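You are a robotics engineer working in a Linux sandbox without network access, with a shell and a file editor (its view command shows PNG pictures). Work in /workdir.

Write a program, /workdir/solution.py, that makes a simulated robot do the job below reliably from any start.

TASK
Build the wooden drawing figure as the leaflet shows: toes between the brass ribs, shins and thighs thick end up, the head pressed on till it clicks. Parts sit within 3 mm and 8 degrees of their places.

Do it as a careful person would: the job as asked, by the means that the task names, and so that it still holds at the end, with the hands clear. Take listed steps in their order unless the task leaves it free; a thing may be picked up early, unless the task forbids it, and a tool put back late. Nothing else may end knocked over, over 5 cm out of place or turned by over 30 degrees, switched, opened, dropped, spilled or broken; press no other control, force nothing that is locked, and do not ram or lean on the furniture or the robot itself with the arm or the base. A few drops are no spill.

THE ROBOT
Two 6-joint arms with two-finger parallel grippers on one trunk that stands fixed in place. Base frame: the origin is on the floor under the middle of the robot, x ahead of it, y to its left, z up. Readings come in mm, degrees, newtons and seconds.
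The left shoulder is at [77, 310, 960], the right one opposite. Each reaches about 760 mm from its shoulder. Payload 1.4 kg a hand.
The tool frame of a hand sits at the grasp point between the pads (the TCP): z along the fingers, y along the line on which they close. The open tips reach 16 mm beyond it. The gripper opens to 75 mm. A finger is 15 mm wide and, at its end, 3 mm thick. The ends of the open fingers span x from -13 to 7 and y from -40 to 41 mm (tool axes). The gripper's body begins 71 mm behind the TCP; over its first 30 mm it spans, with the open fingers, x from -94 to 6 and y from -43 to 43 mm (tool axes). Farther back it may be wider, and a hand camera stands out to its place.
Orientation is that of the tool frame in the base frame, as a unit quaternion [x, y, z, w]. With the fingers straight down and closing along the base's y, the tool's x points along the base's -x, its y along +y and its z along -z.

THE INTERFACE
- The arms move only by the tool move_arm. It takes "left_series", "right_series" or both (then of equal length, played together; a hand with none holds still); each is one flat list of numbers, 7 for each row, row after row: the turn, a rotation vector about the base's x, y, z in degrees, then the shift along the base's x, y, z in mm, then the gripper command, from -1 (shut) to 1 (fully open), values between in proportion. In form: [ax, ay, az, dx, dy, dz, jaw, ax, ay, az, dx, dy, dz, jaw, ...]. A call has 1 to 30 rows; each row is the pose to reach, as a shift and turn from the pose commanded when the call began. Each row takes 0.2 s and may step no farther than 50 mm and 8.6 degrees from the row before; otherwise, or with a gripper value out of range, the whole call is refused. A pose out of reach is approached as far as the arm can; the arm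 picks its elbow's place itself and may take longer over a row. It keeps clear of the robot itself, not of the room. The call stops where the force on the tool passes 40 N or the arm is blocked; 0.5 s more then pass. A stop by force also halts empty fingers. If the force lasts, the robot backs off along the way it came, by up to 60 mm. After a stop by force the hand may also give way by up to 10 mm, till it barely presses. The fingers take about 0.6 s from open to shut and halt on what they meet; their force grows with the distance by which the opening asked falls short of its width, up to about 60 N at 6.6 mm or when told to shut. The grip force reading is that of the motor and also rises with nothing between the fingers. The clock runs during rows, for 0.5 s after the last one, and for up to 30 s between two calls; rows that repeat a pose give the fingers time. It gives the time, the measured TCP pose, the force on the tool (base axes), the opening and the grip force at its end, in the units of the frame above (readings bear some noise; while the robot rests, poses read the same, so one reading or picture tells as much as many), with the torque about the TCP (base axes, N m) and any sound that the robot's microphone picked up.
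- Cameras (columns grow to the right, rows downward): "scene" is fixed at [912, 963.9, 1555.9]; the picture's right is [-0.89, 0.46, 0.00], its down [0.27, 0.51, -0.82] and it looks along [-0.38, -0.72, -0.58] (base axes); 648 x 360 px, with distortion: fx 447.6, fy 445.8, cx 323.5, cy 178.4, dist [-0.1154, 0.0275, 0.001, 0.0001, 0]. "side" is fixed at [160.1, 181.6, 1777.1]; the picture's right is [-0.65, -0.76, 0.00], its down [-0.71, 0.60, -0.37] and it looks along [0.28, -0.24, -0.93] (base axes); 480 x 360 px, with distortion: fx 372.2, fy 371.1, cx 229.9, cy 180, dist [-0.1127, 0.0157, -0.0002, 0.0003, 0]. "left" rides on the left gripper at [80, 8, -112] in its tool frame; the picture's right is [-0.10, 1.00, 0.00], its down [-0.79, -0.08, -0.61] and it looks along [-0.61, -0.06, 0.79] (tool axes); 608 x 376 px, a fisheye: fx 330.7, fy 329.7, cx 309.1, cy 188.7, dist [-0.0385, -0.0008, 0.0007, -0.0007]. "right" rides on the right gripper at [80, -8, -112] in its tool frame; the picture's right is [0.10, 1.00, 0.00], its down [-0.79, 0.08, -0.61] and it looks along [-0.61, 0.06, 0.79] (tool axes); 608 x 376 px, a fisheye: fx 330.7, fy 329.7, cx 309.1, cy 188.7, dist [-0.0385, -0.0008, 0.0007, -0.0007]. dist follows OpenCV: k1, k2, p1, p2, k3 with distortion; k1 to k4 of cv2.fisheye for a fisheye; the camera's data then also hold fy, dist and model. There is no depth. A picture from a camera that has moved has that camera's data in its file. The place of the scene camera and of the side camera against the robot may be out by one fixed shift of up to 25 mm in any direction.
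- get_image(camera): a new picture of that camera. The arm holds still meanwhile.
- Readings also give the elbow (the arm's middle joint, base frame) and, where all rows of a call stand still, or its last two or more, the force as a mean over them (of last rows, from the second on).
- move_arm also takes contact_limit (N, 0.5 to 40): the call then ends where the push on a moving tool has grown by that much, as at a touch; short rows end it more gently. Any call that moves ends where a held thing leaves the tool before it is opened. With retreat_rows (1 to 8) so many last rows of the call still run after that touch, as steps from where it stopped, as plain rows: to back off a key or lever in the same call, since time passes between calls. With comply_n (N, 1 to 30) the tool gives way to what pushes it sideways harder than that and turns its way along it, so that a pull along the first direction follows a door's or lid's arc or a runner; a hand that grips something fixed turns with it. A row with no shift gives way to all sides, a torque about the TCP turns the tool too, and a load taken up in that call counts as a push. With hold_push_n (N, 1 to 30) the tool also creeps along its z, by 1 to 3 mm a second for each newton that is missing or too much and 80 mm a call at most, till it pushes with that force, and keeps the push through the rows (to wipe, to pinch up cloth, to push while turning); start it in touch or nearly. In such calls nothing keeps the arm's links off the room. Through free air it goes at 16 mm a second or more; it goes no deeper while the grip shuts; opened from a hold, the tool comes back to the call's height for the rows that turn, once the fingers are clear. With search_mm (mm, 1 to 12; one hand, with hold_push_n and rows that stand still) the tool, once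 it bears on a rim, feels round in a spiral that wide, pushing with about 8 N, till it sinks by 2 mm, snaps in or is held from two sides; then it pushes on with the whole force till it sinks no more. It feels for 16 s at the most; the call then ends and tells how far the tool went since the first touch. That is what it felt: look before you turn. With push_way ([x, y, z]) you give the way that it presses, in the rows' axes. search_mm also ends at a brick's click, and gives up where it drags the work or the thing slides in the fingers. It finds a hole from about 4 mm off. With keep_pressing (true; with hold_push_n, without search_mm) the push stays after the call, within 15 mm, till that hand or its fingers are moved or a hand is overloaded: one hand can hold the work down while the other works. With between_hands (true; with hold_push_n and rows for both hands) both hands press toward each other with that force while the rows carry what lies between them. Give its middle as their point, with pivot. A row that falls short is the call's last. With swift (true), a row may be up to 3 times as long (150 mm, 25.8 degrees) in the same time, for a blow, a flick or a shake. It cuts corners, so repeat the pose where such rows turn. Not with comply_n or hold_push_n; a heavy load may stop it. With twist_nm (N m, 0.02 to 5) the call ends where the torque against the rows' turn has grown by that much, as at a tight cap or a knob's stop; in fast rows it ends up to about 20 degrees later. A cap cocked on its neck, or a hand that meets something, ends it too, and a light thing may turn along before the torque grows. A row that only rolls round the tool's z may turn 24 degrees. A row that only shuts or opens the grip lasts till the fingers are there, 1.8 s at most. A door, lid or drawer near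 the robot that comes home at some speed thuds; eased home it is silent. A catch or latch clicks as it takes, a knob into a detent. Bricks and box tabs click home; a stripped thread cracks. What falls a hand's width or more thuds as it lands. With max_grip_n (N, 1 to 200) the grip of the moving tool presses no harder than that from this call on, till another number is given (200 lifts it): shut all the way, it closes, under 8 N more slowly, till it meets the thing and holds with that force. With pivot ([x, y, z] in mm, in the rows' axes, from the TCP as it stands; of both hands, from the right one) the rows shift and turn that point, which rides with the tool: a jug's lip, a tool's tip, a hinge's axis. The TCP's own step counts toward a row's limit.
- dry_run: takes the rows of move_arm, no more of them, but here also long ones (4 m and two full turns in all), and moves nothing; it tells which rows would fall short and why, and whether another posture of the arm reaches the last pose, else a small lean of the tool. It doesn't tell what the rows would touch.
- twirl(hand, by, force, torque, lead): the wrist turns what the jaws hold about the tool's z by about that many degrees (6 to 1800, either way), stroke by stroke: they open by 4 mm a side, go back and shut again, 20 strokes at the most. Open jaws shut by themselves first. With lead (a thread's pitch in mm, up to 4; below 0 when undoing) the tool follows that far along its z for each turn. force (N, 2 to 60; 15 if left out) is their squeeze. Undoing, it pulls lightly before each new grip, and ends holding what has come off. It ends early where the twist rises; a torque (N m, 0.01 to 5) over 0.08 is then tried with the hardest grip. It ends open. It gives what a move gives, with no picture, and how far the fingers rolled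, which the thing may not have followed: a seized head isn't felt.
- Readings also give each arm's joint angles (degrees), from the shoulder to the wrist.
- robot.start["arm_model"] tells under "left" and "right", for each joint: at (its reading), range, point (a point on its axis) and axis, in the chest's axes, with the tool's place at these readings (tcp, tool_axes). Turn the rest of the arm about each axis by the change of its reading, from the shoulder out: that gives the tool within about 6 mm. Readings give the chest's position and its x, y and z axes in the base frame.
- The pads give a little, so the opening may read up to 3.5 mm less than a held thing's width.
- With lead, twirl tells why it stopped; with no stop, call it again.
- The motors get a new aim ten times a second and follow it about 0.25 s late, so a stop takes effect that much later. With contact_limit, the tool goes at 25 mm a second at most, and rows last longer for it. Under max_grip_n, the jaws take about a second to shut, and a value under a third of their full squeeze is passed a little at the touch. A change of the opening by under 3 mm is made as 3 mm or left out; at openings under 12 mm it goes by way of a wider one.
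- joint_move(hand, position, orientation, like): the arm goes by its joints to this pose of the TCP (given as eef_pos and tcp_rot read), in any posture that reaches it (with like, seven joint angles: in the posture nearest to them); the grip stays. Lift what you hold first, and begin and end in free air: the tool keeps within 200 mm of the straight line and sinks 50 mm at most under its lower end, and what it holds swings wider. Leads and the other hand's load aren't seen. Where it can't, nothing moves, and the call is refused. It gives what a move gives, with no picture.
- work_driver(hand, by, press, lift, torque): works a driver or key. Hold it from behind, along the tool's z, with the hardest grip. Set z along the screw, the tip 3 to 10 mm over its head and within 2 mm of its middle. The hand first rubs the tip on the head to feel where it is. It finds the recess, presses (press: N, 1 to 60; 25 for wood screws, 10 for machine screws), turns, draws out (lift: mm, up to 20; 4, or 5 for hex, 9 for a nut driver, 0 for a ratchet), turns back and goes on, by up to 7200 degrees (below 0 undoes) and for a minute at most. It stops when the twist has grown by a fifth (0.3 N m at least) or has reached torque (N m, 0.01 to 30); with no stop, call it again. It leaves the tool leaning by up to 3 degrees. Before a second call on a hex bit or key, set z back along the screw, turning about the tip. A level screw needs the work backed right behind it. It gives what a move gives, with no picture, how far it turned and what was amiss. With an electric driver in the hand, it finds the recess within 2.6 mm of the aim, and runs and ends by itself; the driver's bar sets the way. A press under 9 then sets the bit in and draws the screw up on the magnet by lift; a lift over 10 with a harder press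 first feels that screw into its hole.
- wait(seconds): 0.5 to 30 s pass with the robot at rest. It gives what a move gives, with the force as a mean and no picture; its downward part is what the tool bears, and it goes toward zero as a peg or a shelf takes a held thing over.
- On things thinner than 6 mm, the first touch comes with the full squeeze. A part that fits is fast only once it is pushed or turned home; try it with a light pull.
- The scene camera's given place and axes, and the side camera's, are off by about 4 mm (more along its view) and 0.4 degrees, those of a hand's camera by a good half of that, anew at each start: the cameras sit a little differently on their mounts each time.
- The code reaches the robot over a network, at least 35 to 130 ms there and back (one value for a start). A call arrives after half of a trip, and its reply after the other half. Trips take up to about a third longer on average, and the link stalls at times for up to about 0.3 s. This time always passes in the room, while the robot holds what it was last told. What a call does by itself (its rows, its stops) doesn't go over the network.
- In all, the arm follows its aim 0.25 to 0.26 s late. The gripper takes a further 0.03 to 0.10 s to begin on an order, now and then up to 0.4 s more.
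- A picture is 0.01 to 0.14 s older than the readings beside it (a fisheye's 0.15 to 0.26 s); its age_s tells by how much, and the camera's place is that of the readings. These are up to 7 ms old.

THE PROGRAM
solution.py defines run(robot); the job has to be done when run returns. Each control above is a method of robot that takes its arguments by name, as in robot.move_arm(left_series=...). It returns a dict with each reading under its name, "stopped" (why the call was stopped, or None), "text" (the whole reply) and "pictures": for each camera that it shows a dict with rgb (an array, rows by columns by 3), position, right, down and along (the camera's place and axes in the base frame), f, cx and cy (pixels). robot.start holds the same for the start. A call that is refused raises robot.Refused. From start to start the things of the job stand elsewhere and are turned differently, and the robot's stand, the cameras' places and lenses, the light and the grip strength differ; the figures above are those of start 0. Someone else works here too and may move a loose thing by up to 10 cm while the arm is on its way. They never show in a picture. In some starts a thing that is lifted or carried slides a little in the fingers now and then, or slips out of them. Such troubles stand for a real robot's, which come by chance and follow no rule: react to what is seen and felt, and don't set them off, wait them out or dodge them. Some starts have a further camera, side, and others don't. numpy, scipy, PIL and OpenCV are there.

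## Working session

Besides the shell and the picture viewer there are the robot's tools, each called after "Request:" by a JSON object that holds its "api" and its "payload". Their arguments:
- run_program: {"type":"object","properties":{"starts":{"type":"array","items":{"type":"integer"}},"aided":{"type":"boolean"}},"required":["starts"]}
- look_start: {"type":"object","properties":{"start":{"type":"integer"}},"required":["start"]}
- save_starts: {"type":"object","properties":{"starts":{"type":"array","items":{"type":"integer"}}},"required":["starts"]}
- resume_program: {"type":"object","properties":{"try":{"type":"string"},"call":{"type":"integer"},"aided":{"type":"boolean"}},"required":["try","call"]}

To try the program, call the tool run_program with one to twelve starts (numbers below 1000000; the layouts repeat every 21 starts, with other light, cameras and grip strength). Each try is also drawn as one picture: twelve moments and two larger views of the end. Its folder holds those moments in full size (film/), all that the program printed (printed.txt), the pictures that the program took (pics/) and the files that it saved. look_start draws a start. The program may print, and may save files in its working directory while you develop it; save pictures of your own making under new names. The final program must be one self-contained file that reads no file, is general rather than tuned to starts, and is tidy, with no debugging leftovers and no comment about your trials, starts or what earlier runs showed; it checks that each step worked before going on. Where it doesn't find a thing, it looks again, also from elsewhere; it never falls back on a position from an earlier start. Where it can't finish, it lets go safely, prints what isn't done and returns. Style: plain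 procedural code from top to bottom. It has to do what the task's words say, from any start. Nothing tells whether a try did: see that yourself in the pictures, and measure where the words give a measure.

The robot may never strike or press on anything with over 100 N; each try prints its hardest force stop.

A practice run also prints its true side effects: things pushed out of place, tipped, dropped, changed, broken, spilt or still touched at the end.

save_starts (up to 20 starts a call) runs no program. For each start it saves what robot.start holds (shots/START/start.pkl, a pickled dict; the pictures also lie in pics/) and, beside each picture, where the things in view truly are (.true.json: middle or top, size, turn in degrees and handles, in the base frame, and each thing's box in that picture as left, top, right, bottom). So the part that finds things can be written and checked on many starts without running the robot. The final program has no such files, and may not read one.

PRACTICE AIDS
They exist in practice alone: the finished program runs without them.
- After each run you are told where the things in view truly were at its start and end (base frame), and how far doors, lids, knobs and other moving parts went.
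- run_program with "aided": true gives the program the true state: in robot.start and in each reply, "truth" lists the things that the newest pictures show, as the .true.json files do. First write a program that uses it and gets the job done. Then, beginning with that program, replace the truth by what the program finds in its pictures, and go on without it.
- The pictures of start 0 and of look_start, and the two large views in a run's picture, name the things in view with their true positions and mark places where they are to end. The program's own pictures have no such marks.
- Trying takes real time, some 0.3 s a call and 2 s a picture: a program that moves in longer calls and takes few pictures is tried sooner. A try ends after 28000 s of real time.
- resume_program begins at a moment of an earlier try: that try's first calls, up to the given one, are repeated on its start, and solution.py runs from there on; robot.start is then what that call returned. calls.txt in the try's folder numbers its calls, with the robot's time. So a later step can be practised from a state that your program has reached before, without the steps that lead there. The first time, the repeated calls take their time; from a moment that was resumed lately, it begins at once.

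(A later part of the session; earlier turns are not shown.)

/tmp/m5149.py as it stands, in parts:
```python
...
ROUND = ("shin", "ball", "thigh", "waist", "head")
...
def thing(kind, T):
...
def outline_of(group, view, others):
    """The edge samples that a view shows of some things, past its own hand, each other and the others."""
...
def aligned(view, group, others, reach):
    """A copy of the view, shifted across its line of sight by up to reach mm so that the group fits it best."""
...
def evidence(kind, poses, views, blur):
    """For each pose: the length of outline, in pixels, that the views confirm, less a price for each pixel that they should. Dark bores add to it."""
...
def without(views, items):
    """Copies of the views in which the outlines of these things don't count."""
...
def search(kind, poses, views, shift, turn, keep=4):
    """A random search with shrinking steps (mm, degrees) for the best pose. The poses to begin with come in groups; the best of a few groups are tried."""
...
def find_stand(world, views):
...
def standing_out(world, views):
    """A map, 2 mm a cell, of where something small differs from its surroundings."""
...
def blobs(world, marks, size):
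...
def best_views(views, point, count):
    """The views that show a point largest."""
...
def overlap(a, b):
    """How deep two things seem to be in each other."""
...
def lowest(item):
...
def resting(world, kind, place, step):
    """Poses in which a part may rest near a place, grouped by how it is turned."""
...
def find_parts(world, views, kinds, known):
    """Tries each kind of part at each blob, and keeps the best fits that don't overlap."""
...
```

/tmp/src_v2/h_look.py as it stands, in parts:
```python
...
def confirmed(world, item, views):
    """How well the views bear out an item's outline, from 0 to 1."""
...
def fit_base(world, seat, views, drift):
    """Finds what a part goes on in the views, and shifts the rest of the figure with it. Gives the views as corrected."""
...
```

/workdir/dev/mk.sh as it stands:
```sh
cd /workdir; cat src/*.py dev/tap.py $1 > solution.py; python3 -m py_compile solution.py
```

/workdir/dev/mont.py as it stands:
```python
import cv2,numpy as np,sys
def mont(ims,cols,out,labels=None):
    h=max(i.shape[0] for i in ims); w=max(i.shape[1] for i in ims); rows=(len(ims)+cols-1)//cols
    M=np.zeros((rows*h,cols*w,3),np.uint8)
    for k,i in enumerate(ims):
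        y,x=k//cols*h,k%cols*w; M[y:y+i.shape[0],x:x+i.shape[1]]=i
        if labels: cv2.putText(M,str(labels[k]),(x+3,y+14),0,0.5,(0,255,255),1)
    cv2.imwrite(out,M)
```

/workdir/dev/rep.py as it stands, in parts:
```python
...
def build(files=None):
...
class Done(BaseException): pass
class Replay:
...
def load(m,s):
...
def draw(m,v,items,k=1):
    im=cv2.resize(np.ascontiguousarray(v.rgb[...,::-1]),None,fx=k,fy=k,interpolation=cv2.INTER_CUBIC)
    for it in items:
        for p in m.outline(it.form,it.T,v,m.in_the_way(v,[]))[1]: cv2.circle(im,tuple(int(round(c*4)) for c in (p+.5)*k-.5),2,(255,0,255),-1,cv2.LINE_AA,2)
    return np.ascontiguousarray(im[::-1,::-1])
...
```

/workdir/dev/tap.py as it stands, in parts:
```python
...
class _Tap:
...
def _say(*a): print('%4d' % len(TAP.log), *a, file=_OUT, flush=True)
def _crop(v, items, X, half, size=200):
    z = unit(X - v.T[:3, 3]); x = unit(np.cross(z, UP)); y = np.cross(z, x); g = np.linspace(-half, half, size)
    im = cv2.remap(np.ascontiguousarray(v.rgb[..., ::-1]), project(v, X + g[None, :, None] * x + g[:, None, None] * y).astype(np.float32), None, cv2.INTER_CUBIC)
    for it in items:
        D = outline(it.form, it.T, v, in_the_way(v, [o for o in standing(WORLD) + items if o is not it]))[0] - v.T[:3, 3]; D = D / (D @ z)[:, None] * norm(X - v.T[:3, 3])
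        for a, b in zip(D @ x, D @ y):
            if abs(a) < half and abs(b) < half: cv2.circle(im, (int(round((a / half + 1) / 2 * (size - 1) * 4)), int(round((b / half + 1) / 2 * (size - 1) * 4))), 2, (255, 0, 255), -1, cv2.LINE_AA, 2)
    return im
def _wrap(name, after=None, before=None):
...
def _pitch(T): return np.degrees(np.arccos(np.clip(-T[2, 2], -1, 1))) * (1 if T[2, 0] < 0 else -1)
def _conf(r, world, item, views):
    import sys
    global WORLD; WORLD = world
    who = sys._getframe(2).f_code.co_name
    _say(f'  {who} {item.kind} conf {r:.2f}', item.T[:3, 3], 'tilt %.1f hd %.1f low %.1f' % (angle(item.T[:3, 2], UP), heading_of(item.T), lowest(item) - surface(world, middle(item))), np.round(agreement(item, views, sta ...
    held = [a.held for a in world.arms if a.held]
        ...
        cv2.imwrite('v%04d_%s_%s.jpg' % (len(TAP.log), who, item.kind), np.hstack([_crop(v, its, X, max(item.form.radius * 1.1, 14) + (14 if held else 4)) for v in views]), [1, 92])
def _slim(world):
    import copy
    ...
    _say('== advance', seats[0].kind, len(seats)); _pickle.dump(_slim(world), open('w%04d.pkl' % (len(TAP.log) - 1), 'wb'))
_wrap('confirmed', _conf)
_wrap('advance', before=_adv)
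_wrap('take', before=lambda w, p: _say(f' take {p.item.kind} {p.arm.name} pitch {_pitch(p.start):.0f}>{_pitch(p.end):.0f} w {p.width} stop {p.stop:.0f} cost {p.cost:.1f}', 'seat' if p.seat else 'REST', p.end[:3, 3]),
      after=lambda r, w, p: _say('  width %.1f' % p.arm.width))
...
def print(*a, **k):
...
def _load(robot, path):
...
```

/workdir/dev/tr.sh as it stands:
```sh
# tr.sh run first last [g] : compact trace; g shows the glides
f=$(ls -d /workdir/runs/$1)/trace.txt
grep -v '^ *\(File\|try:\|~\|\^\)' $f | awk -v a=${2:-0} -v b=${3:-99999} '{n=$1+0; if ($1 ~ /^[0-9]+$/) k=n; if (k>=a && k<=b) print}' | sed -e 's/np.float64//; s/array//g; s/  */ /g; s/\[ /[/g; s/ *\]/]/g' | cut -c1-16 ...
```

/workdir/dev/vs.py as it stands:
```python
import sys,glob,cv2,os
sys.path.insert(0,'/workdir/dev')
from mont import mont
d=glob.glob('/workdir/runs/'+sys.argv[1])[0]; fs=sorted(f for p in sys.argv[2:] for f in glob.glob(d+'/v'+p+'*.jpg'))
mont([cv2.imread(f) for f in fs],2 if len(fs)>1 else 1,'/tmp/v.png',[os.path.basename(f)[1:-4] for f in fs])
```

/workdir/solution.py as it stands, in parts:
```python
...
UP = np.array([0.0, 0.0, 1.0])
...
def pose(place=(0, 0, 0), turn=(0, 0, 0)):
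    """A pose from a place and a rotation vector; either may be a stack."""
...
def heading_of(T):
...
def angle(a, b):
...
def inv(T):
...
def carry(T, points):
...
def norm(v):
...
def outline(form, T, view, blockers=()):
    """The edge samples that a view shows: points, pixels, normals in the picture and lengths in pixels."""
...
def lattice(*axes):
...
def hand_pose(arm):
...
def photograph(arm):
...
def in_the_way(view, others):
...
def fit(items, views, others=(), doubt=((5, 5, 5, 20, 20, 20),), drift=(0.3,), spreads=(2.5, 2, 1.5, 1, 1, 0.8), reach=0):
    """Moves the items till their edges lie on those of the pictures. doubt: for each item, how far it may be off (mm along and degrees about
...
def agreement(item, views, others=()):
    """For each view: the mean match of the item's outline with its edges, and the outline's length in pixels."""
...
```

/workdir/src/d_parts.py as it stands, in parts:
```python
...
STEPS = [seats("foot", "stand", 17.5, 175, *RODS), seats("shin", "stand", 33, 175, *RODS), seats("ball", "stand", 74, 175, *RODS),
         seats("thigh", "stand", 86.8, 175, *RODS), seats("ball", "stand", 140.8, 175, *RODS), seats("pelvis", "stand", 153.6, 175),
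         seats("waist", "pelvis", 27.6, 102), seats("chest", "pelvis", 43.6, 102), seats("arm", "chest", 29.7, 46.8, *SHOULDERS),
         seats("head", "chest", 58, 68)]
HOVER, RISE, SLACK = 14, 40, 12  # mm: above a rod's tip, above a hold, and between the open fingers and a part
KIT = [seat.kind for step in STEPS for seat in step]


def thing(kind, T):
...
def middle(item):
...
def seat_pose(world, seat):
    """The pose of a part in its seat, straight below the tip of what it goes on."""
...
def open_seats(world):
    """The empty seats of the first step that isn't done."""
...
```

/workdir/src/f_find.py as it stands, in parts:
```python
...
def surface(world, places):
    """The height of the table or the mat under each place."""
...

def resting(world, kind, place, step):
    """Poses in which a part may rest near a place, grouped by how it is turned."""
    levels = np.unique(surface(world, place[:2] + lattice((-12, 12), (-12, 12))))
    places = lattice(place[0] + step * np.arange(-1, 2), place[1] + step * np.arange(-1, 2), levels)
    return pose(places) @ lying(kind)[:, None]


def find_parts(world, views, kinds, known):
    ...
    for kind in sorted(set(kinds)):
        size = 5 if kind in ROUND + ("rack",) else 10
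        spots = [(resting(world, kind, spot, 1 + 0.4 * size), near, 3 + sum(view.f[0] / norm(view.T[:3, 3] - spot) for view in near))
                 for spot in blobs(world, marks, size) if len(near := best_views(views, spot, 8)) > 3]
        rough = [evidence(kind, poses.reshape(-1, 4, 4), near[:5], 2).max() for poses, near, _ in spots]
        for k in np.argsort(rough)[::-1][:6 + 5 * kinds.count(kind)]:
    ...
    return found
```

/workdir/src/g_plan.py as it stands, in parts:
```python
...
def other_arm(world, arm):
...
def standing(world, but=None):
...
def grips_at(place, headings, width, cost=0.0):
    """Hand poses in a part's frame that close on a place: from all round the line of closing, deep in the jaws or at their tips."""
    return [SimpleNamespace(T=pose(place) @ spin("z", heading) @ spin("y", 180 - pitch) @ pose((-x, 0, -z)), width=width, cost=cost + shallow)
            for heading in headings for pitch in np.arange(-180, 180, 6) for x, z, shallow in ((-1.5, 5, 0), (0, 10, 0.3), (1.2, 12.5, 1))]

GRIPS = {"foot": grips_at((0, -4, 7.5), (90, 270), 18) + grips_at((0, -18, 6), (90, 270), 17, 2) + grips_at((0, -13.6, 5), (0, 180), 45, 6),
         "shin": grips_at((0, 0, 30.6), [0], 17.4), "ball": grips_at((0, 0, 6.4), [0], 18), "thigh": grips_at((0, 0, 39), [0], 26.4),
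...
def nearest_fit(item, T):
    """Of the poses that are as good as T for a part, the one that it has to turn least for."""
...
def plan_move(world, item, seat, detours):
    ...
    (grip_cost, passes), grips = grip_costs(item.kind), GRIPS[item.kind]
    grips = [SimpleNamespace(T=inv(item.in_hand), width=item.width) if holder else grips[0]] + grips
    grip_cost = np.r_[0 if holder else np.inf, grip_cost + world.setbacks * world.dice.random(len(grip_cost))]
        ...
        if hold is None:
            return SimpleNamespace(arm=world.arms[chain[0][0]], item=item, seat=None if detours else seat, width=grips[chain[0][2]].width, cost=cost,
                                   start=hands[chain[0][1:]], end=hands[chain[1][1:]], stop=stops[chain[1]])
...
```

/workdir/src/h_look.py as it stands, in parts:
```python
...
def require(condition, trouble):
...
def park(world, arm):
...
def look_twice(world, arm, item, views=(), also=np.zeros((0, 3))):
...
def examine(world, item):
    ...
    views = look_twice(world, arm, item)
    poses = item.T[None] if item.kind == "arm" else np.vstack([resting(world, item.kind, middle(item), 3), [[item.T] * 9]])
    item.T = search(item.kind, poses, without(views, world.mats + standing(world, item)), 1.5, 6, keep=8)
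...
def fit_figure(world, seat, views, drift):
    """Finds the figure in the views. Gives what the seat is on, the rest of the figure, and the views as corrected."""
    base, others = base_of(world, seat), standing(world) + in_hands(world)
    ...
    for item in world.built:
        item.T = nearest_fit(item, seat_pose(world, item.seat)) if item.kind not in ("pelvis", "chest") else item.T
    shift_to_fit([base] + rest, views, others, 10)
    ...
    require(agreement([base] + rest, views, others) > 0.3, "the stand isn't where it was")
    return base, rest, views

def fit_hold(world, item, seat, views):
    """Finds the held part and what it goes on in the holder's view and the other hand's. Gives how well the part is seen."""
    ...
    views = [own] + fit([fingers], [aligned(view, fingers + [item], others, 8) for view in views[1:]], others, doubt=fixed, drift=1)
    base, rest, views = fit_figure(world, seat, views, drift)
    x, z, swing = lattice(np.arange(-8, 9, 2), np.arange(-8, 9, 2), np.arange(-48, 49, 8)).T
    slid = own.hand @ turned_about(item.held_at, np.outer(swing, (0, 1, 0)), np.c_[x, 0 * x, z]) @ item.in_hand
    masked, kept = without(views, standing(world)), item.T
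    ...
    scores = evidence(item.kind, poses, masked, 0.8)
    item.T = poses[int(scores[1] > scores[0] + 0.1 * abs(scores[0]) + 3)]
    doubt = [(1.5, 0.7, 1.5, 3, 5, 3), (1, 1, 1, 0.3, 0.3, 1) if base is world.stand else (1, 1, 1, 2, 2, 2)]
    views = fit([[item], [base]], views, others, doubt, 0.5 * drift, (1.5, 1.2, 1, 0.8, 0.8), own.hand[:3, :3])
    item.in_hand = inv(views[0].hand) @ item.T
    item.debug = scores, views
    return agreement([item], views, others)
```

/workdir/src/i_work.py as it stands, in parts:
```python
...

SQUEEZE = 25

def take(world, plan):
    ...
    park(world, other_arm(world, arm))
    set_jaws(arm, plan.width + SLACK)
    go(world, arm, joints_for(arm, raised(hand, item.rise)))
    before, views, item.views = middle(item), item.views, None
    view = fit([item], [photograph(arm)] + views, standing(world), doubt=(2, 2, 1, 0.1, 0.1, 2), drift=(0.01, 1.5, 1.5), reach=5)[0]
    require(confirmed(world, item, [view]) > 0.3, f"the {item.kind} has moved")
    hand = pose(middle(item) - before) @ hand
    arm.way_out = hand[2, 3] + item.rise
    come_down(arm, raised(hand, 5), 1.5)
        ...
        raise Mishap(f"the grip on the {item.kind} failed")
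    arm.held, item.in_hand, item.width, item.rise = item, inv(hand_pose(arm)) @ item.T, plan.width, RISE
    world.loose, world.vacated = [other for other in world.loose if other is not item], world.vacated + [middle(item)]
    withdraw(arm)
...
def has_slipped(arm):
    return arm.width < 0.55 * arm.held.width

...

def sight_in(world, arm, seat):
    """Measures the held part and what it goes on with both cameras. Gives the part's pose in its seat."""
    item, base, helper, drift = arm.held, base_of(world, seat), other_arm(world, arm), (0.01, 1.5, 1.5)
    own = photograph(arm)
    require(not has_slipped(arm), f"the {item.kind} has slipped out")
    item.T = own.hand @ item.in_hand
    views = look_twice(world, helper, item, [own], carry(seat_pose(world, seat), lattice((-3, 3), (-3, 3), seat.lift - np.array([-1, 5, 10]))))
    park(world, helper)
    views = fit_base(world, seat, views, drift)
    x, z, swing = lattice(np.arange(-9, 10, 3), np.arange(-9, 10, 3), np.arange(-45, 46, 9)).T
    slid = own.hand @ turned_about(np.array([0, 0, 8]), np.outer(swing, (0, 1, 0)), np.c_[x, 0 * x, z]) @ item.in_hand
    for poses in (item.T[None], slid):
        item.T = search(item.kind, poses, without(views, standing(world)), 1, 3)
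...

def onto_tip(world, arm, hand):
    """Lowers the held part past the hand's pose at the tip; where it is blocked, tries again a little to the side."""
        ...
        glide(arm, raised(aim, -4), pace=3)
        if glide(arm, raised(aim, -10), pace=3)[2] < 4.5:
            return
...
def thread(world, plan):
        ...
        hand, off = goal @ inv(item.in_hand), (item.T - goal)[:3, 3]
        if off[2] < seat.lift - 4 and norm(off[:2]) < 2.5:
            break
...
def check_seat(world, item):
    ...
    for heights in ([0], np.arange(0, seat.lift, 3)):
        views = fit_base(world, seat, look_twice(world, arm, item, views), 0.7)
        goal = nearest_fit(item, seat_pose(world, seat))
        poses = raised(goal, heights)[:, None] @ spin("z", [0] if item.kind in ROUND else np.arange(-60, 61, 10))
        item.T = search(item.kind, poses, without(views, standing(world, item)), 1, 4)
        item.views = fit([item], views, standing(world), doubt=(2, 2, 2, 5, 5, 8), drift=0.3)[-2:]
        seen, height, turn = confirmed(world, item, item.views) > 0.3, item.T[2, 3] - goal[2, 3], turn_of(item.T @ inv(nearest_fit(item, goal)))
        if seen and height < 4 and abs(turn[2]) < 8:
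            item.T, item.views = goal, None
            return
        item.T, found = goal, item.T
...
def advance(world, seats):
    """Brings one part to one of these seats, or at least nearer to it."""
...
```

```bash
cd /workdir && python3 - <<'E'
import re
p='src/i_work.py'; s=open(p).read()
s=s.replace('''    before, views, item.views = middle(item), item.views, None
    view = fit([item], [photograph(arm)] + views, standing(world), doubt=(2, 2, 1, 0.1, 0.1, 2), drift=(0.01, 1.5, 1.5), reach=5)[0]
    require(confirmed(world, item, [view]) > 0.3, f"the {item.kind} has moved")
    hand = pose(middle(item) - before) @ hand
''','''    view, before, earlier, item.views = photograph(arm), middle(item), item.views, None
    seen = fit([[item]], [aligned(view, [item], standing(world), 6)] + earlier, standing(world), doubt=(1, 1, 1, 0.1, 0.1, 2), drift=1)[0]
    require(agreement([item], [seen], standing(world)) > 0.3, f"the {item.kind} has moved")
    item.T = pose(carry(view.hand @ inv(seen.hand), middle(item)) - middle(item)) @ item.T
    hand = pose(middle(item) - before) @ hand
''')
s=s.replace('''    arm.held, item.in_hand, item.width, item.rise = item, inv(hand_pose(arm)) @ item.T, plan.width, RISE
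''','''    arm.held, item.in_hand, item.grip, item.rise = item, inv(hand_pose(arm)) @ item.T, plan.grip, RISE
''')
a=s.index('def sight_in'); b=s.index('def onto_tip')
s=s[:a]+'''def sight_in(world, arm, seat):
    """Measures the held part and what it goes on with both cameras. Gives the part's pose in its seat."""
    item, helper, own = arm.held, other_arm(world, arm), photograph(arm)
    require(not has_slipped(arm), f"the {item.kind} has slipped out")
    item.T = own.hand @ item.in_hand
    views = look_twice(world, helper, item, [own], carry(seat_pose(world, seat), lattice((-3, 3), (-3, 3), seat.lift - np.array([-1, 5, 10]))))
    park(world, helper)
    require(fit_hold(world, item, seat, views) > 0.3, f"the {item.kind} isn't seen in the hand")
    return nearest_fit(item, seat_pose(world, seat))


'''+s[b:]
s=s.replace("[2] < 4.5:","[2] < 6.5:").replace("norm(off[:2]) < 2.5","norm(off[:2]) < 4")
s=s.replace('''        views = fit_base(world, seat, look_twice(world, arm, item, views), 0.7)
''','''        views = fit_figure(world, seat, look_twice(world, arm, item, views), 0.7)[1]
''')
s=s.replace('''        item.views = fit([item], views, standing(world), doubt=(2, 2, 2, 5, 5, 8), drift=0.3)[-2:]
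        seen, height, turn = confirmed(world, item, item.views) > 0.3,''','''        item.views = fit([[item]], views, standing(world), doubt=(2, 2, 2, 5, 5, 8), drift=0.3)[-2:]
        seen, height, turn = agreement([item], item.views, standing(world)) > 0.3,''')
s=s.replace("item.T, item.views = goal, None\n","item.T, item.views = item.T if item.kind in BASES else goal, None\n")
s=s.replace("plan.width","plan.grip.width").replace("item.width","item.grip.width").replace("arm.held.width","arm.held.grip.width")
s=s.replace("SQUEEZE = 25","SQUEEZE = 45")
open(p,'w').write(s)
p='src/g_plan.py'; s=open(p).read()
s=s.replace("width=width, cost=cost + shallow)","at=np.array([x, 0, z]), width=width, cost=cost + shallow)")
s=s.replace("SimpleNamespace(T=inv(item.in_hand), width=item.width) if holder","SimpleNamespace(**vars(item.grip) | {\"T\": inv(item.in_hand)}) if holder")
s=s.replace("width=grips[chain[0][2]].width, cost=cost","grip=grips[chain[0][2]], cost=cost")
s=s.replace("(90, 270), 17, 2)","(90, 270), 17, 5)")
open(p,'w').write(s)
p='src/d_parts.py'; s=open(p).read()
s=s.replace('KIT = [seat.kind for step in STEPS for seat in step]\n','KIT = [seat.kind for step in STEPS for seat in step]\nBASES = ("pelvis", "chest")\n')
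open(p,'w').write(s)
p='src/h_look.py'; s=open(p).read()
s=s.replace('item.kind not in ("pelvis", "chest") else','item.kind not in BASES else').replace("item.held_at","item.grip.at")
s=s.replace("Gives what the seat is on, the rest of the figure, and the views as corrected.","Gives what the seat is on, and the views as corrected.").replace("    return base, rest, views","    return base, views").replace("base, rest, views = fit_figure","base, views = fit_figure")
s=s.replace("    item.debug = scores, views\n","")
s=s.replace("scores[0] + 0.1 * abs(scores[0]) + 3","scores[0] + 0.15 * abs(scores[0]) + 5")
open(p,'w').write(s)

p='dev/tap.py'; s=open(p).read()
s=s.replace('''        D = outline(it.form, it.T, v, in_the_way(v, [o for o in standing(WORLD) + items if o is not it]))[0] - v.T[:3, 3]''','''        D = outline_of([it], v, others)[0] - v.T[:3, 3]''').replace("def _crop(v, items, X, half, size=200):","def _crop(v, items, others, X, half, size=200):")
a=s.index('def _conf'); b=s.index('def _slim')
s=s[:a]+'''_agreement = agreement
def _conf(r, group, views, others):
    import sys
    fr = sys._getframe(2); who = fr.f_code.co_name; world = fr.f_locals['world']; item = group[0]
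    _say(f'  {who} {item.kind} conf {r:.2f}', item.T[:3, 3], 'tilt %.1f hd %.1f' % (angle(item.T[:3, 2], UP), heading_of(item.T)), [round(100 * _agreement(group, [v], others)) for v in views], fr.f_locals['scores'].round() if 'scores' in fr.f_locals else '')
    held = [a.held for a in world.arms if a.held]
    if who != 'fit_figure' or r < 0.35:
        its = group + ([b for b in [world.stand] + world.built if b.kind in ('stand', 'pelvis', 'chest') and b is not item] if who in ('fit_hold', 'check_seat') else [])
        X = middle(item) - (8 * UP if held else 0)
        cv2.imwrite('v%04d_%s_%s.jpg' % (len(TAP.log), who, item.kind), np.hstack([_crop(v, its, others, X, max(item.form.radius * 1.1, 14) + (14 if held else 4)) for v in views]), [1, 92])
    if who == 'fit_hold': _pickle.dump((_slim(world), [{k: x for k, x in vars(v).items() if k in ('rgb', 'T', 'hand', 'width', 'f', 'centre', 'dist', 'free')} for v in _RAW[-1]]), open('h%04d.pkl' % len(TAP.log), 'wb'))
'''+s[b:]
s=s.replace("_wrap('confirmed', _conf)","_wrap('agreement', _conf)\n_RAW = []\ndef _case(world, item, seat, views):\n    _pickle.dump((_slim(world), [(n, k) for n, st in enumerate(STEPS) for k, se in enumerate(st) if se is seat][0], [{k: x for k, x in vars(v).items() if k in ('rgb', 'T', 'hand', 'width', 'f', 'centre', 'dist', 'free')} for v in views]), open('h%04d_%s.pkl' % (len(TAP.log), item.kind), 'wb'))\n_wrap('fit_hold', before=_case)")
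s=re.sub(r"    if who == 'fit_hold': _pickle.*\n","",s)
s=s.replace("w {p.width}","w {p.grip.width}")
open(p,'w').write(s)
p='dev/rep.py'; s=open(p).read()
s=s.replace("m.outline(it.form,it.T,v,m.in_the_way(v,[]))[1]","m.outline_of([it],v,[])[1]")
open(p,'w').write(s)
E
cat > dev/x1.py <<'E'

def run(robot):
    global TAP
    TAP = _Tap(robot); t = _time.time()
    try:
        world = _load(TAP, '/workdir/runs/021_start5/w0769.pkl')
        for it in world.mats + world.leaflets + world.fixed + [world.stand] + world.built + world.loose: it.margin = 0.3
        for _ in range(9):
            if not open_seats(world) or open_seats(world)[0].kind == 'head': break
            advance(world, open_seats(world))
    except Exception: _say(_tb.format_exc()); print(_tb.format_exc()[-300:])
    _pickle.dump(_slim(world), open('wend.pkl', 'wb'))
    _pickle.dump(TAP.log, open('log.pkl', 'wb')); _say('real %.0f cpu %.0f' % (_time.time() - t, _time.process_time()), {k: round(v) for k, v in _CPU.items()})
E
sh dev/mk.sh dev/x1.py; sed -n '768,772p' runs/021_start5/calls.txt | cut -c1-150; python3 -m pyflakes solution.py 2>/dev/null | head
```

```text
768 1788.8 s wait
769 1788.9 s get_image
770 1793.0 s move_arm
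771 1794.2 s wait
772 1794.3 s get_image
```

Request:
{"api": "resume_program", "payload": {"try": "021_start5", "call": 769}}

```text
start 5: the program ran to its end; ended at 2123 s after 153 calls; force stops 0; side effects: none; picture: runs/022_start5/film.png
truly, at the start (base frame, mm): figure stand middle [449.0, -69.0, 817.0], turned -87.0 degrees; wooden foot middle [350.0, 44.0, 738.0], turned -57.0 degrees; wooden foot middle [330.0, -33.0, 738.0], turned 12.0 degrees; wooden shin middle [419.0, 150.0, 759.0], turned -91.0 degrees; wooden shin middle [492.0, 268.0, 759.0], turned -91.0 degrees; small joint ball middle [335.0, -102.0, 736.0], turned -149.0 degrees; small joint ball middle [568.0, 216.0, 745.0], turned 140.0 degrees; wooden thigh middle [571.0, 141.0, 766.0], turned 92.0 degrees; wooden thigh middle [420.0, 210.0, 766.0], turned -91.0 degrees; small joint ball middle [474.0, 362.0, 736.0], turned -114.0 degrees; small joint ball middle [564.0, 68.0, 745.0], turned -27.0 degrees; wooden pelvis middle [607.0, -193.0, 781.0], turned -95.0 degrees; large waist ball middle [319.0, -318.0, 738.0], turned -152.0 degrees; wooden chest middle [404.0, -245.0, 768.0], turned -70.0 degrees; wooden arm middle [540.0, -383.0, 811.0], turned -90.0 degrees; wooden arm middle [540.0, -328.0, 811.0], turned 90.0 degrees
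truly, at the end (base frame, mm): figure stand middle [517.0, -85.0, 817.0], turned -87.0 degrees; wooden foot middle [504.0, -104.0, 756.0], turned -86.0 degrees; wooden foot middle [501.0, -68.0, 756.0], turned -85.0 degrees; wooden shin middle [515.0, -68.0, 784.0], turned -155.0 degrees; wooden shin middle [518.0, -102.0, 784.0], turned -51.0 degrees; small joint ball middle [518.0, -103.0, 878.0], turned 152.0 degrees; small joint ball middle [517.0, -104.0, 811.0], turned 45.0 degrees; wooden thigh middle [515.0, -67.0, 845.0], turned 23.0 degrees; wooden thigh middle [518.0, -103.0, 845.0], turned -90.0 degrees; small joint ball middle [516.0, -67.0, 878.0], turned -102.0 degrees; small joint ball middle [515.0, -67.0, 811.0], turned -67.0 degrees; wooden pelvis middle [517.0, -85.0, 935.0], turned -86.0 degrees; large waist ball middle [516.0, -84.0, 920.0], turned -22.0 degrees; wooden chest middle [404.0, -245.0, 768.0], turned -70.0 degrees; wooden arm middle [540.0, -383.0, 811.0], turned -90.0 degrees; wooden arm middle [540.0, -328.0, 811.0], turned 90.0 degrees
e 1498, in advance
    plan = choose(world, seats)
  File "solution.py", line 1485, in choose
    require(items, f"no {kind} is to be seen")
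    ~~~~~~~^^^^^^^^^^^^^^^^^^^^^^^^^^^^^^^^^^^
  File "solution.py", line 1215, in require
    raise Mishap(trouble)
<run_path>.Mishap: no chest is to be seen
```

```bash
cd /workdir; sh dev/tr.sh 022_start5 0 830 g | head -70; python3 dev/vs.py 022_start5 '*'
```

```text
 1 == advance pelvis 1
 7 examine pelvis conf 0.63 [610.9 -182.2 726.1] tilt 0.1 hd 85.8 [58, 69] 
 7 take pelvis right pitch 54>54 w 4.8 stop 0 cost 0.7 seat [513. -74.7 937.8]
 11 take pelvis conf 0.63 [610.9 -182.3 726.2] tilt 0.0 hd 85.7 [63] 
     | 796 [-0.4 -1.2 -0.7] | 792 [-0.8 0.2 -0.5] | 788 [0.1 1.2 0.] | 783 [0.3 -1.2 -0.1] | 823 [-2.5 -0.6 -3.3]
 17 width 4.0
 17 thread pelvis right pitch 54 stop 0
 27 fit_figure stand conf 0.34 [517.1 -72.9 729.4] tilt 0.3 hd -85.4 [14, 35, 44] 
 27 fit_hold pelvis conf 0.63 [516.3 -75.1 915.7] tilt 0.6 hd 94.4 [66, 55, 58] [269. 271.]
 27 in hand [0. -2.3 0.2] [0.4 -0.2 -0.2] off [-1.5 -2.4 11.8] [-0.5 0.4 0.7]
     | 970 [-0.4 -0.1 -0.3] | 966 [-1.5 -0.9 -3.1] | 962 [-0.5 0.1 -1.2] | 956 [0.1 0.1 2.3] | 950 [3.1 1.8 8.1] | 966 [-1.8 -1.7 -5.2] | 970 [0.1 0.3 -0.4] | 966 [-0.3 -0.4 -1.5] | 962 [-0.2 0.9 -0.3] | 956 [0.8 1.1 2.4] | 950 [3. 1.6 8.2] | 966 [-1.8 -0.9 -5.1] | 970 [-0.1 -0.1 -4.1] | 966 [-0.6 0.5 0.4] | 962 [-0.5 0.7 0.1] | 956 [0.5 1.6 2.2] | 950 [2.5 2.9 8.1] | 966 [-1.6 -1.1 -3.4] | 974 [0.1 -0.3 2.2]
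 56 fit_figure stand conf 0.43 [517.1 -76.1 727.5] tilt 0.7 hd -85.7 [32, 40, 48] 
 56 fit_hold pelvis conf 0.63 [518.5 -72.5 920.3] tilt 1.0 hd 92.9 [65, 59, 59] [305. 306.]
 56 in hand [-0.1 0. -0.] [0.4 -0.4 0.5] off [-0.1 2.3 18.] [0.6 -0.8 -1.2]
     | 969 [0. -0.1 -0.7] | 965 [-1.8 -0.4 -2.6] | 961 [-1.7 -0. -1.9] | 969 [-0.2 1.1 -2.] | 965 [-1.4 0.6 -0.3] | 961 [-1.3 0.5 -0.3] | 969 [-0.1 0.1 1.] | 965 [-1.3 -0.9 -2.6] | 961 [0.4 0.2 -0.8] | 954 [0.1 -0.3 0.7] | 948 [-0. -0.4 -0.3]
 77 fit_figure stand conf 0.49 [518.5 -74.5 727.9] tilt 0.2 hd -84.5 [51, 44, 49] 
 77 fit_hold pelvis conf 0.60 [518.4 -75.6 891.8] tilt 0.5 hd 94.3 [64, 46, 59] [269. 270.]
 77 in hand [0.2 -0.1 -0.1] [-0.1 0.2 -0.4] off [0.3 -0.5 -11.1] [-0.5 0.1 -1.6]
     | 938 [0.6 0.2 1.5] | 973 [0.1 -0.1 0.3]
 87 fit_figure stand conf 0.60 [518.1 -75.2 727.7] tilt 0.2 hd -84.9 [59, 58] 
 87 check_seat pelvis conf 0.63 [518.1 -74.9 881.9] tilt 0.1 hd 96.5 [63, 61] 
 87 SEAT pelvis True
 87 == advance waist 1
 93 examine waist conf 0.62 [324. -311.9 727.8] tilt 1.4 hd -7.6 [59, 63] 
 93 take waist right pitch 48>48 w 26 stop 4 cost 1.4 seat [515.1 -81.8 924.2]
 97 take waist conf 0.60 [324. -312.1 727.6] tilt 0.0 hd -8.0 [60] 
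     | 754 [0.1 -0.6 0.1] | 750 [-0.3 0.2 -0.1] | 746 [1.7 0.6 0.1] | 754 [1. -0.2 -0.3] | 750 [2.4 0. 0.4] | 746 [-1.5 -0.9 -0.3] | 754 [-0.3 -0.2 0.1] | 750 [-0.8 -0.3 -0.9] | 746 [1.9 1.2 0.9] | 754 [0.3 -0.2 0.1] | 750 [0. -0.2 0.] | 746 [1.8 0.3 0.8] | 754 [-1.9 -1.1 -0.3] | 750 [3.2 1.1 1.6] | 746 [-2.4 -0.6 -1.6] | 741 [-0.6 0.1 0.9] | 781 [1. -0. 0.5]
 115 width 24.4
 115 thread waist right pitch 48 stop 4
 127 fit_figure pelvis conf 0.58 [516.5 -74.7 881.8] tilt 0.1 hd 97.7 [62, 41, 66] 
 127 fit_hold waist conf 0.56 [518.4 -75. 998.3] tilt 4.9 hd 122.6 [54, 51, 53] [95. 94.]
 127 in hand [0.1 1.2 0.6] [2.5 -4.9 3.1] off [1.8 -0.2 14.6] [4.4 -2.2 -0.]
     | 1011 [0.4 -1.6 6.1] | 1007 [0.3 -0.2 -2.2] | 1003 [-0.6 0.2 3.2] | 996 [0.3 0.1 2.3] | 990 [-0.8 -0.5 3.4]
 142 fit_figure pelvis conf 0.55 [517.4 -74.1 882.1] tilt 0.3 hd 96.2 [62, 39, 59] 
 142 fit_hold waist conf 0.57 [516.1 -74.7 977.3] tilt 2.2 hd 126.8 [56, 49, 50] [67. 67.]
 142 in hand [-0.4 0.1 0.2] [-2. -1.5 -3.8] off [-0.9 -0.7 -6.7] [1.1 -1.9 0.]
     | 990 [-0.9 -1.1 1.9] | 960 [0.4 0.1 1.7] | 930 [-0.4 0.4 0.2] | 1012 [-0.6 0.4 -1.6]
 154 fit_figure pelvis conf 0.57 [517. -74.4 882.] tilt 0.4 hd 96.0 [58, 55] 
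 154 check_seat waist conf 0.57 [517.2 -74.5 909.9] tilt 2.6 hd 124.4 [53, 57] 
 154 SEAT waist True
 154 == advance chest 1
 154 Traceback (most recent call last):
 advance(world, open_seats(world))
 plan = choose(world, seats)
 require(items, f"no {kind} is to be seen")
 raise Mishap(trouble)
<run_path>.Mishap: no chest is to be seen

 154 ** PRINT e 1498, in advance
 plan = choose(world, seats)
 require(items, f"no {kind} is to be seen")
 raise Mishap(trouble)
<run_path>.Mishap: no chest is to be seen

 154 real 199 cpu 14 {'route': 4, 'photograph': 1, 'look': 6, 'search': 1, 'fit': 1, 'agreement': 0, 'plan_move': 1, 'glide': 1, 'take': 1, 'fit_hold': 3, 'sight_in'
```

View /tmp/v.png

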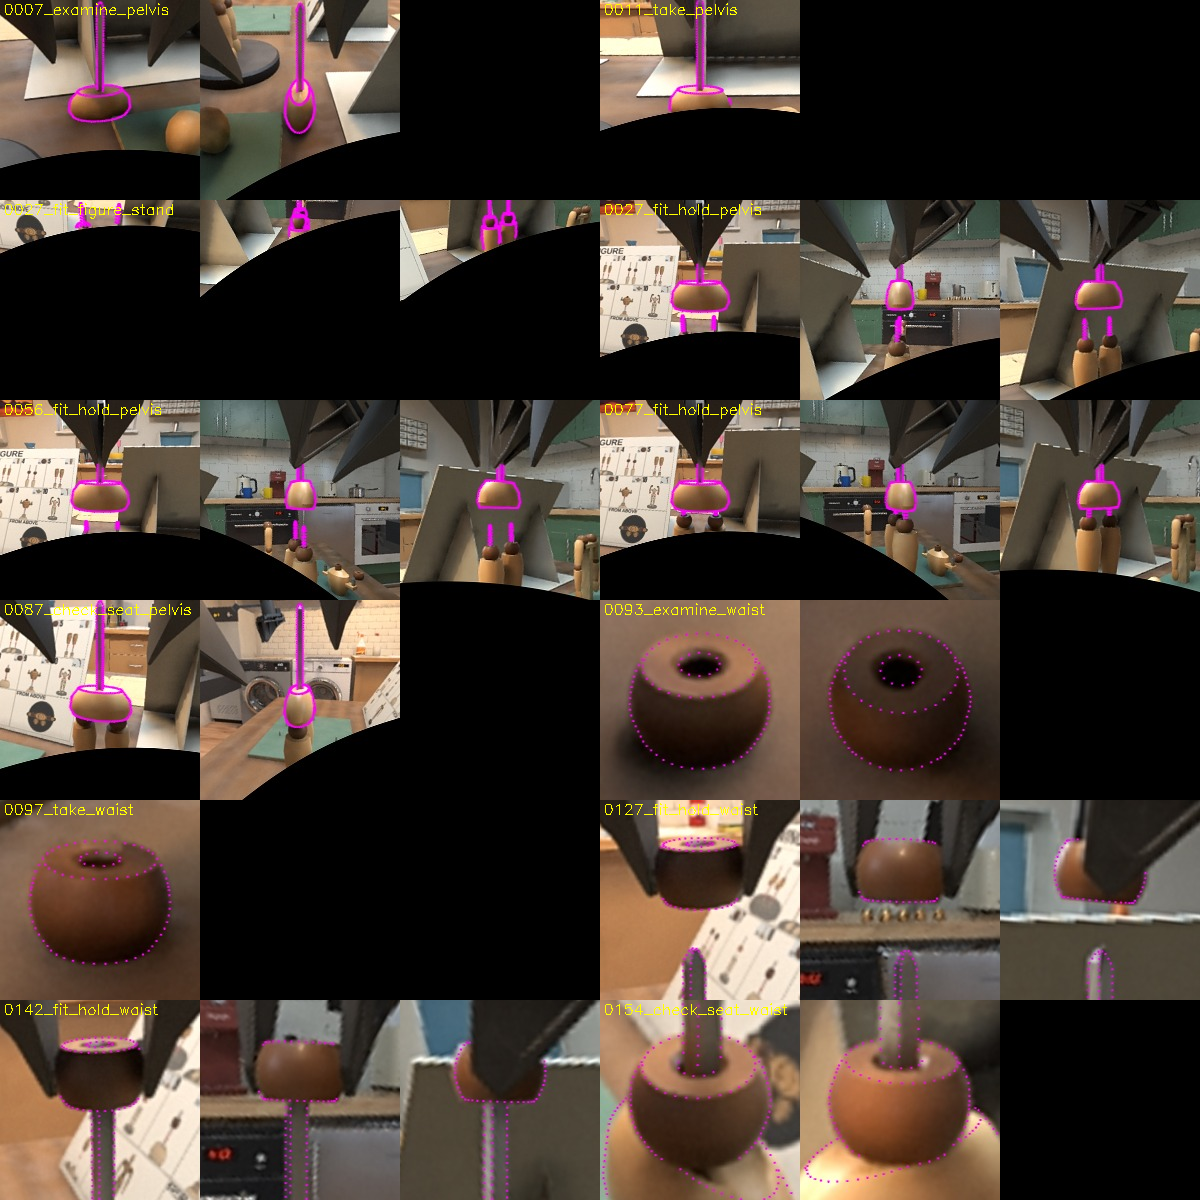

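```bash
cd /workdir && grep STOCK runs/021_start5/trace.txt | head -3 | cut -c1-500; python3 - <<'E'
import pickle,sys
sys.path.insert(0,'dev')
from rep import *
m=build()
for n in ('0088','0207','0769'):
    w=pickle.load(open(f'runs/021_start5/w{n}.pkl','rb')); print(n,[(i.kind,*i.T[:2,3].round().astype(int).tolist(),round(getattr(i,'score',0))) for i in w.loose])
E
```

```text
 208   STOCK [518.4 -75.3 727.5] [('arm', 546, -380, 0), ('arm', 545, -312, 0), ('ball', 565, 79, 16), ('ball', 565, 228, 15), ('ball', 337, -96, 9), ('ball', 468, 372, 8), ('foot', 350, 53, 33), ('head', 544, -231, 24), ('pelvis', 612, -182, 39), ('shin', 416, 159, 29), ('shin', 487, 279, 22), ('thigh', 416, 220, 42), ('thigh', 569, 153, 28), ('waist', 324, -312, 29)]
 898   STOCK [518.7 -75.3 727.5] [('arm', 546, -380, 0), ('arm', 545, -312, 0), ('head', 544, -231, 14), ('waist', 324, -312, 26)]
1013   STOCK [518.7 -75.3 727.6] [('arm', 546, -380, 0), ('arm', 545, -312, 0), ('head', 544, -231, 14), ('waist', 324, -312, 27)]
0088 [('arm', 546, -366, 0), ('arm', 545, -326, 0), ('ball', 564, 78, 18), ('ball', 566, 228, 16), ('ball', 469, 371, 11), ('ball', 336, -97, 9), ('chest', 409, -238, 57), ('foot', 327, -12, 34), ('foot', 360, 59, 33), ('head', 544, -230, 26), ('pelvis', 612, -182, 43), ('shin', 417, 159, 32), ('shin', 487, 280, 26), ('thigh', 417, 220, 42), ('thigh', 569, 154, 32), ('waist', 325, -311, 30)]
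0207 [('arm', 546, -366, 0), ('arm', 545, -326, 0), ('ball', 565, 78, 16), ('ball', 566, 228, 15), ('ball', 336, -97, 9), ('ball', 468, 372, 8), ('foot', 360, 59, 33), ('head', 544, -230, 24), ('pelvis', 612, -182, 39), ('shin', 416, 159, 29), ('shin', 487, 279, 22), ('thigh', 416, 220, 42), ('thigh', 569, 153, 28), ('waist', 325, -311, 29)]
0769 [('arm', 546, -366, 0), ('arm', 545, -326, 0), ('head', 544, -230, 24), ('pelvis', 612, -182, 39), ('waist', 325, -311, 29)]
```

```bash
cd /workdir && cat > /tmp/d1.py <<'E'
import sys; sys.path.insert(0,'/workdir/dev')
from rep import *
m=build(sorted(glob.glob('/tmp/src_v2/*.py')))
R=Replay('021_start5')
ts=m.take_stock
def stop(world,views):
    for a in world.arms: a.robot=None
    for v in views: v.fields={}
    pickle.dump((world,views),open('/tmp/stock.pkl','wb')); raise Done('ok')
m.take_stock=stop
try: m.run(R)
except Done as e: print(e,R.i)
E
time python3 /tmp/d1.py; cat > /tmp/d2.py <<'E'
import sys; sys.path.insert(0,'/workdir/dev')
from rep import *
m=build(sorted(glob.glob('/tmp/src_v2/*.py')))
w,V=pickle.load(open('/tmp/stock.pkl','rb')); print(len(V))
m.find_stand(w,V[len(V)//2:])
known=w.leaflets+w.fixed+[w.stand]+w.built+w.racked
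marks=m.standing_out(w,V); B=m.blobs(w,marks,10); print(B[m.norm(B[:,:2]-(409,-238))<40], len(B))
F=m.find_parts(w,V,['chest'],known); print([(i.T[:3,3].round(),i.score) for i in F])
ch=[i for i in w.loose if i.kind=='chest'][0]
print([round(m.overlap(ch,o),1) for o in known])
E
python3 /tmp/d2.py
```

```text
Trouble: the stand isn't where it was
ok 207
28
[[ 392.   -220.    735.33]
 [ 406.   -254.    735.33]] 50
[]
[np.float64(-220.4), np.float64(-172.6), np.float64(-85.5), np.float64(-87.8), np.float64(-113.0), np.float64(-86.2)]
real	0m38.060s
user	0m51.186s
sys	0m1.330s
```

```bash
cd /workdir && cat > /tmp/d2.py <<'E'
import sys; sys.path.insert(0,'/workdir/dev')
from rep import *
m=build(sorted(glob.glob('/tmp/src_v2/*.py')))
w,V=pickle.load(open('/tmp/stock.pkl','rb'))
m.find_stand(w,V[len(V)//2:])
known=w.leaflets+w.fixed+[w.stand]+w.built+w.racked
marks=m.standing_out(w,V); B=m.blobs(w,marks,10); V2=m.without(V,w.mats+known)
ch=[i for i in w.loose if i.kind=='chest'][0]; print(ch.T, m.lowest(ch)-w.table)
near=m.best_views(V2,m.middle(ch),8); print(m.evidence('chest',ch.T[None],near,0.8), m.evidence('chest',ch.T[None],near[:5],2))
R=[]
for spot in B:
    near=m.best_views(V2,spot,8)
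    if len(near)>3:
        P=m.resting(w,'chest',spot,5); e=m.evidence('chest',P.reshape(-1,4,4),near[:5],2); R.append((e.max(),spot,P,near))
for e,spot,P,near in sorted(R,key=lambda r:-r[0])[:14]:
    it=m.thing('chest',m.search('chest',P,near,2,9,keep=6)); print(round(e),spot,it.T[:3,3],round(m.lowest(it)-w.table),m.evidence('chest',it.T[None],near,.8).round())
im=np.uint8(255*np.clip(marks,0,1))[::-1,::-1]; cv2.imwrite('/tmp/v.png',im)
E
python3 /tmp/d2.py
```

```text
[[  -0.34   -0.94   -0.01  408.53]
 [   0.94   -0.34    0.   -237.64]
 [  -0.01   -0.01    1.    736.28]
 [   0.      0.      0.      1.  ]] 9.834187562472039
[495.43] [353.11]
-56 [ 630.   -420.    726.33] [ 629.99 -405.97  733.61] 3 [-68.]
-58 [170.   566.   726.33] [181.3  556.11 740.83] -11 [-31.]
-77 [ 612.   -178.    726.33] [ 593.35 -163.04  736.53] -6 [-121.]
-78 [672.   452.   726.33] [676.49 445.09 730.93] 2 [-148.]
-83 [412.   818.   726.33] [423.15 806.85 750.23] -1 [-65.]
-86 [ 342.   -684.    726.33] [ 374.96 -673.45  745.58] 3 [-76.]
-89 [322.   774.   726.33] [304.15 757.92 738.45] -2 [-64.]
-90 [ 738.   -700.    726.33] [ 747.32 -683.12  741.26] -7 [-92.]
-94 [ 618.   -352.    726.33] [ 599.35 -359.74  745.58] -5 [-95.]
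-97 [ 630.   -698.    726.33] [ 650.63 -686.84  747.22] -10 [-64.]
-100 [658.     2.   726.33] [671.67  -8.66 732.44] -3 [-169.]
-101 [ 406.   -254.    735.33] [ 408.37 -239.47  736.5 ] 10 [411.]
-102 [ 582.   -696.    726.33] [ 564.8  -670.03  749.55] -9 [-74.]
-103 [ 392.   -220.    735.33] [ 399.21 -222.39  737.75] 6 [24.]
```

View /tmp/v.png

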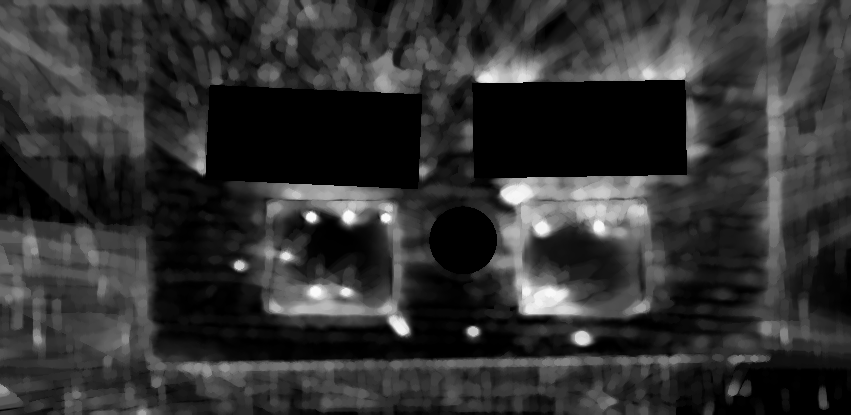

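```bash
cd /workdir && tail -2 runs/022_start5/calls.txt; python3 - <<'E'
p='src/f_find.py'; s=open(p).read()
s=s.replace('''def resting(world, kind, place, step):
    """Poses in which a part may rest near a place, grouped by how it is turned."""
    levels = np.unique(surface(world, place[:2] + lattice((-12, 12), (-12, 12))))
    places = lattice(place[0] + step * np.arange(-1, 2), place[1] + step * np.arange(-1, 2), levels)
''','''def resting(world, kind, place, steps):
    """Poses in which a part may rest at these steps from a place, grouped by how it is turned."""
    levels = np.unique(surface(world, place[:2] + lattice((-12, 12), (-12, 12))))
    places = lattice(place[0] + steps, place[1] + steps, levels)
''')
s=s.replace('''        size = 5 if kind in ROUND + ("rack",) else 10
        spots = [(resting(world, kind, spot, 1 + 0.4 * size), near,''','''        size, steps = (10, np.arange(-12, 13, 6)) if kind in BASES else (10, np.arange(-5, 6, 5)) if kind in ("foot", "arm") else (5, np.arange(-3, 4, 3))
        spots = [(resting(world, kind, spot, steps), near,''')
s=s.replace("near[:5], 2).max() for poses, near, _ in spots]","near[:5], 2).max() / scale for poses, near, scale in spots]")
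open(p,'w').write(s)
p='src/h_look.py'; s=open(p).read()
s=s.replace("resting(world, item.kind, middle(item), 3)","resting(world, item.kind, middle(item), np.arange(-3, 4, 3))")
s=s.replace("others, doubt, 0.5 * drift, (1.5, 1.2, 1, 0.8, 0.8)","others, doubt, 2 * drift, (1.5, 1.2, 1, 0.8, 0.8)")
open(p,'w').write(s)
p='src/i_work.py'; s=open(p).read()
s=s.replace('''    arm.held, item.in_hand, item.grip, item.rise = item, inv(hand_pose(arm)) @ item.T, plan.grip, RISE
''','''    aside = (inv(hand_pose(arm)) @ hand)[1, 3]
    arm.held, item.in_hand, item.grip, item.rise = item, pose((0, -aside, 0)) @ inv(hand_pose(arm)) @ item.T, plan.grip, RISE
''')
open(p,'w').write(s)
E
cat > dev/x1.py <<'E'

def run(robot):
    global TAP
    TAP = _Tap(robot); t = _time.time()
    try:
        world = _load(TAP, '/workdir/runs/022_start5/wend.pkl')
        old = _pickle.load(open('/workdir/runs/021_start5/w0088.pkl', 'rb'))
        world.loose += [thing('chest', i.T) for i in old.loose if i.kind == 'chest']
        for _ in range(5):
            if not open_seats(world) or open_seats(world)[0].kind == 'head': break
            advance(world, open_seats(world))
    except Exception: _say(_tb.format_exc()); print(_tb.format_exc()[-300:])
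    _pickle.dump(_slim(world), open('wend.pkl', 'wb'))
    _pickle.dump(TAP.log, open('log.pkl', 'wb')); _say('real %.0f cpu %.0f' % (_time.time() - t, _time.process_time()), {k: round(v) for k, v in _CPU.items()})
E
sh dev/mk.sh dev/x1.py
```

```text
921 2122.8 s wait
922 2123.0 s get_image
```

Request:
{"api": "resume_program", "payload": {"try": "022_start5", "call": 922}}

```text
start 5: the program ran to its end; ended at 2526 s after 169 calls; force stops 0; side effects: none; picture: runs/023_start5/film.png
truly, at the start (base frame, mm): figure stand middle [449.0, -69.0, 817.0], turned -87.0 degrees; wooden foot middle [350.0, 44.0, 738.0], turned -57.0 degrees; wooden foot middle [330.0, -33.0, 738.0], turned 12.0 degrees; wooden shin middle [419.0, 150.0, 759.0], turned -91.0 degrees; wooden shin middle [492.0, 268.0, 759.0], turned -91.0 degrees; small joint ball middle [335.0, -102.0, 736.0], turned -149.0 degrees; small joint ball middle [568.0, 216.0, 745.0], turned 140.0 degrees; wooden thigh middle [571.0, 141.0, 766.0], turned 92.0 degrees; wooden thigh middle [420.0, 210.0, 766.0], turned -91.0 degrees; small joint ball middle [474.0, 362.0, 736.0], turned -114.0 degrees; small joint ball middle [564.0, 68.0, 745.0], turned -27.0 degrees; wooden pelvis middle [607.0, -193.0, 781.0], turned -95.0 degrees; large waist ball middle [319.0, -318.0, 738.0], turned -152.0 degrees; wooden chest middle [404.0, -245.0, 768.0], turned -70.0 degrees; wooden arm middle [540.0, -383.0, 811.0], turned -90.0 degrees; wooden arm middle [540.0, -328.0, 811.0], turned 90.0 degrees
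truly, at the end (base frame, mm): figure stand middle [517.0, -85.0, 817.0], turned -87.0 degrees; wooden foot middle [504.0, -104.0, 756.0], turned -86.0 degrees; wooden foot middle [501.0, -68.0, 756.0], turned -85.0 degrees; wooden shin middle [515.0, -68.0, 784.0], turned -155.0 degrees; wooden shin middle [518.0, -102.0, 784.0], turned -51.0 degrees; small joint ball middle [518.0, -103.0, 878.0], turned 151.0 degrees; small joint ball middle [517.0, -104.0, 811.0], turned 45.0 degrees; wooden thigh middle [515.0, -67.0, 845.0], turned 23.0 degrees; wooden thigh middle [518.0, -103.0, 845.0], turned -91.0 degrees; small joint ball middle [516.0, -67.0, 878.0], turned -104.0 degrees; small joint ball middle [515.0, -67.0, 811.0], turned -67.0 degrees; wooden pelvis middle [517.0, -84.0, 935.0], turned -88.0 degrees; large waist ball middle [517.0, -84.0, 920.0], turned -14.0 degrees; wooden chest middle [517.0, -84.0, 957.0], turned -84.0 degrees; wooden arm middle [523.0, -132.0, 916.0], turned -84.0 degrees; wooden arm middle [511.0, -36.0, 916.0], turned 96.0 degrees
```

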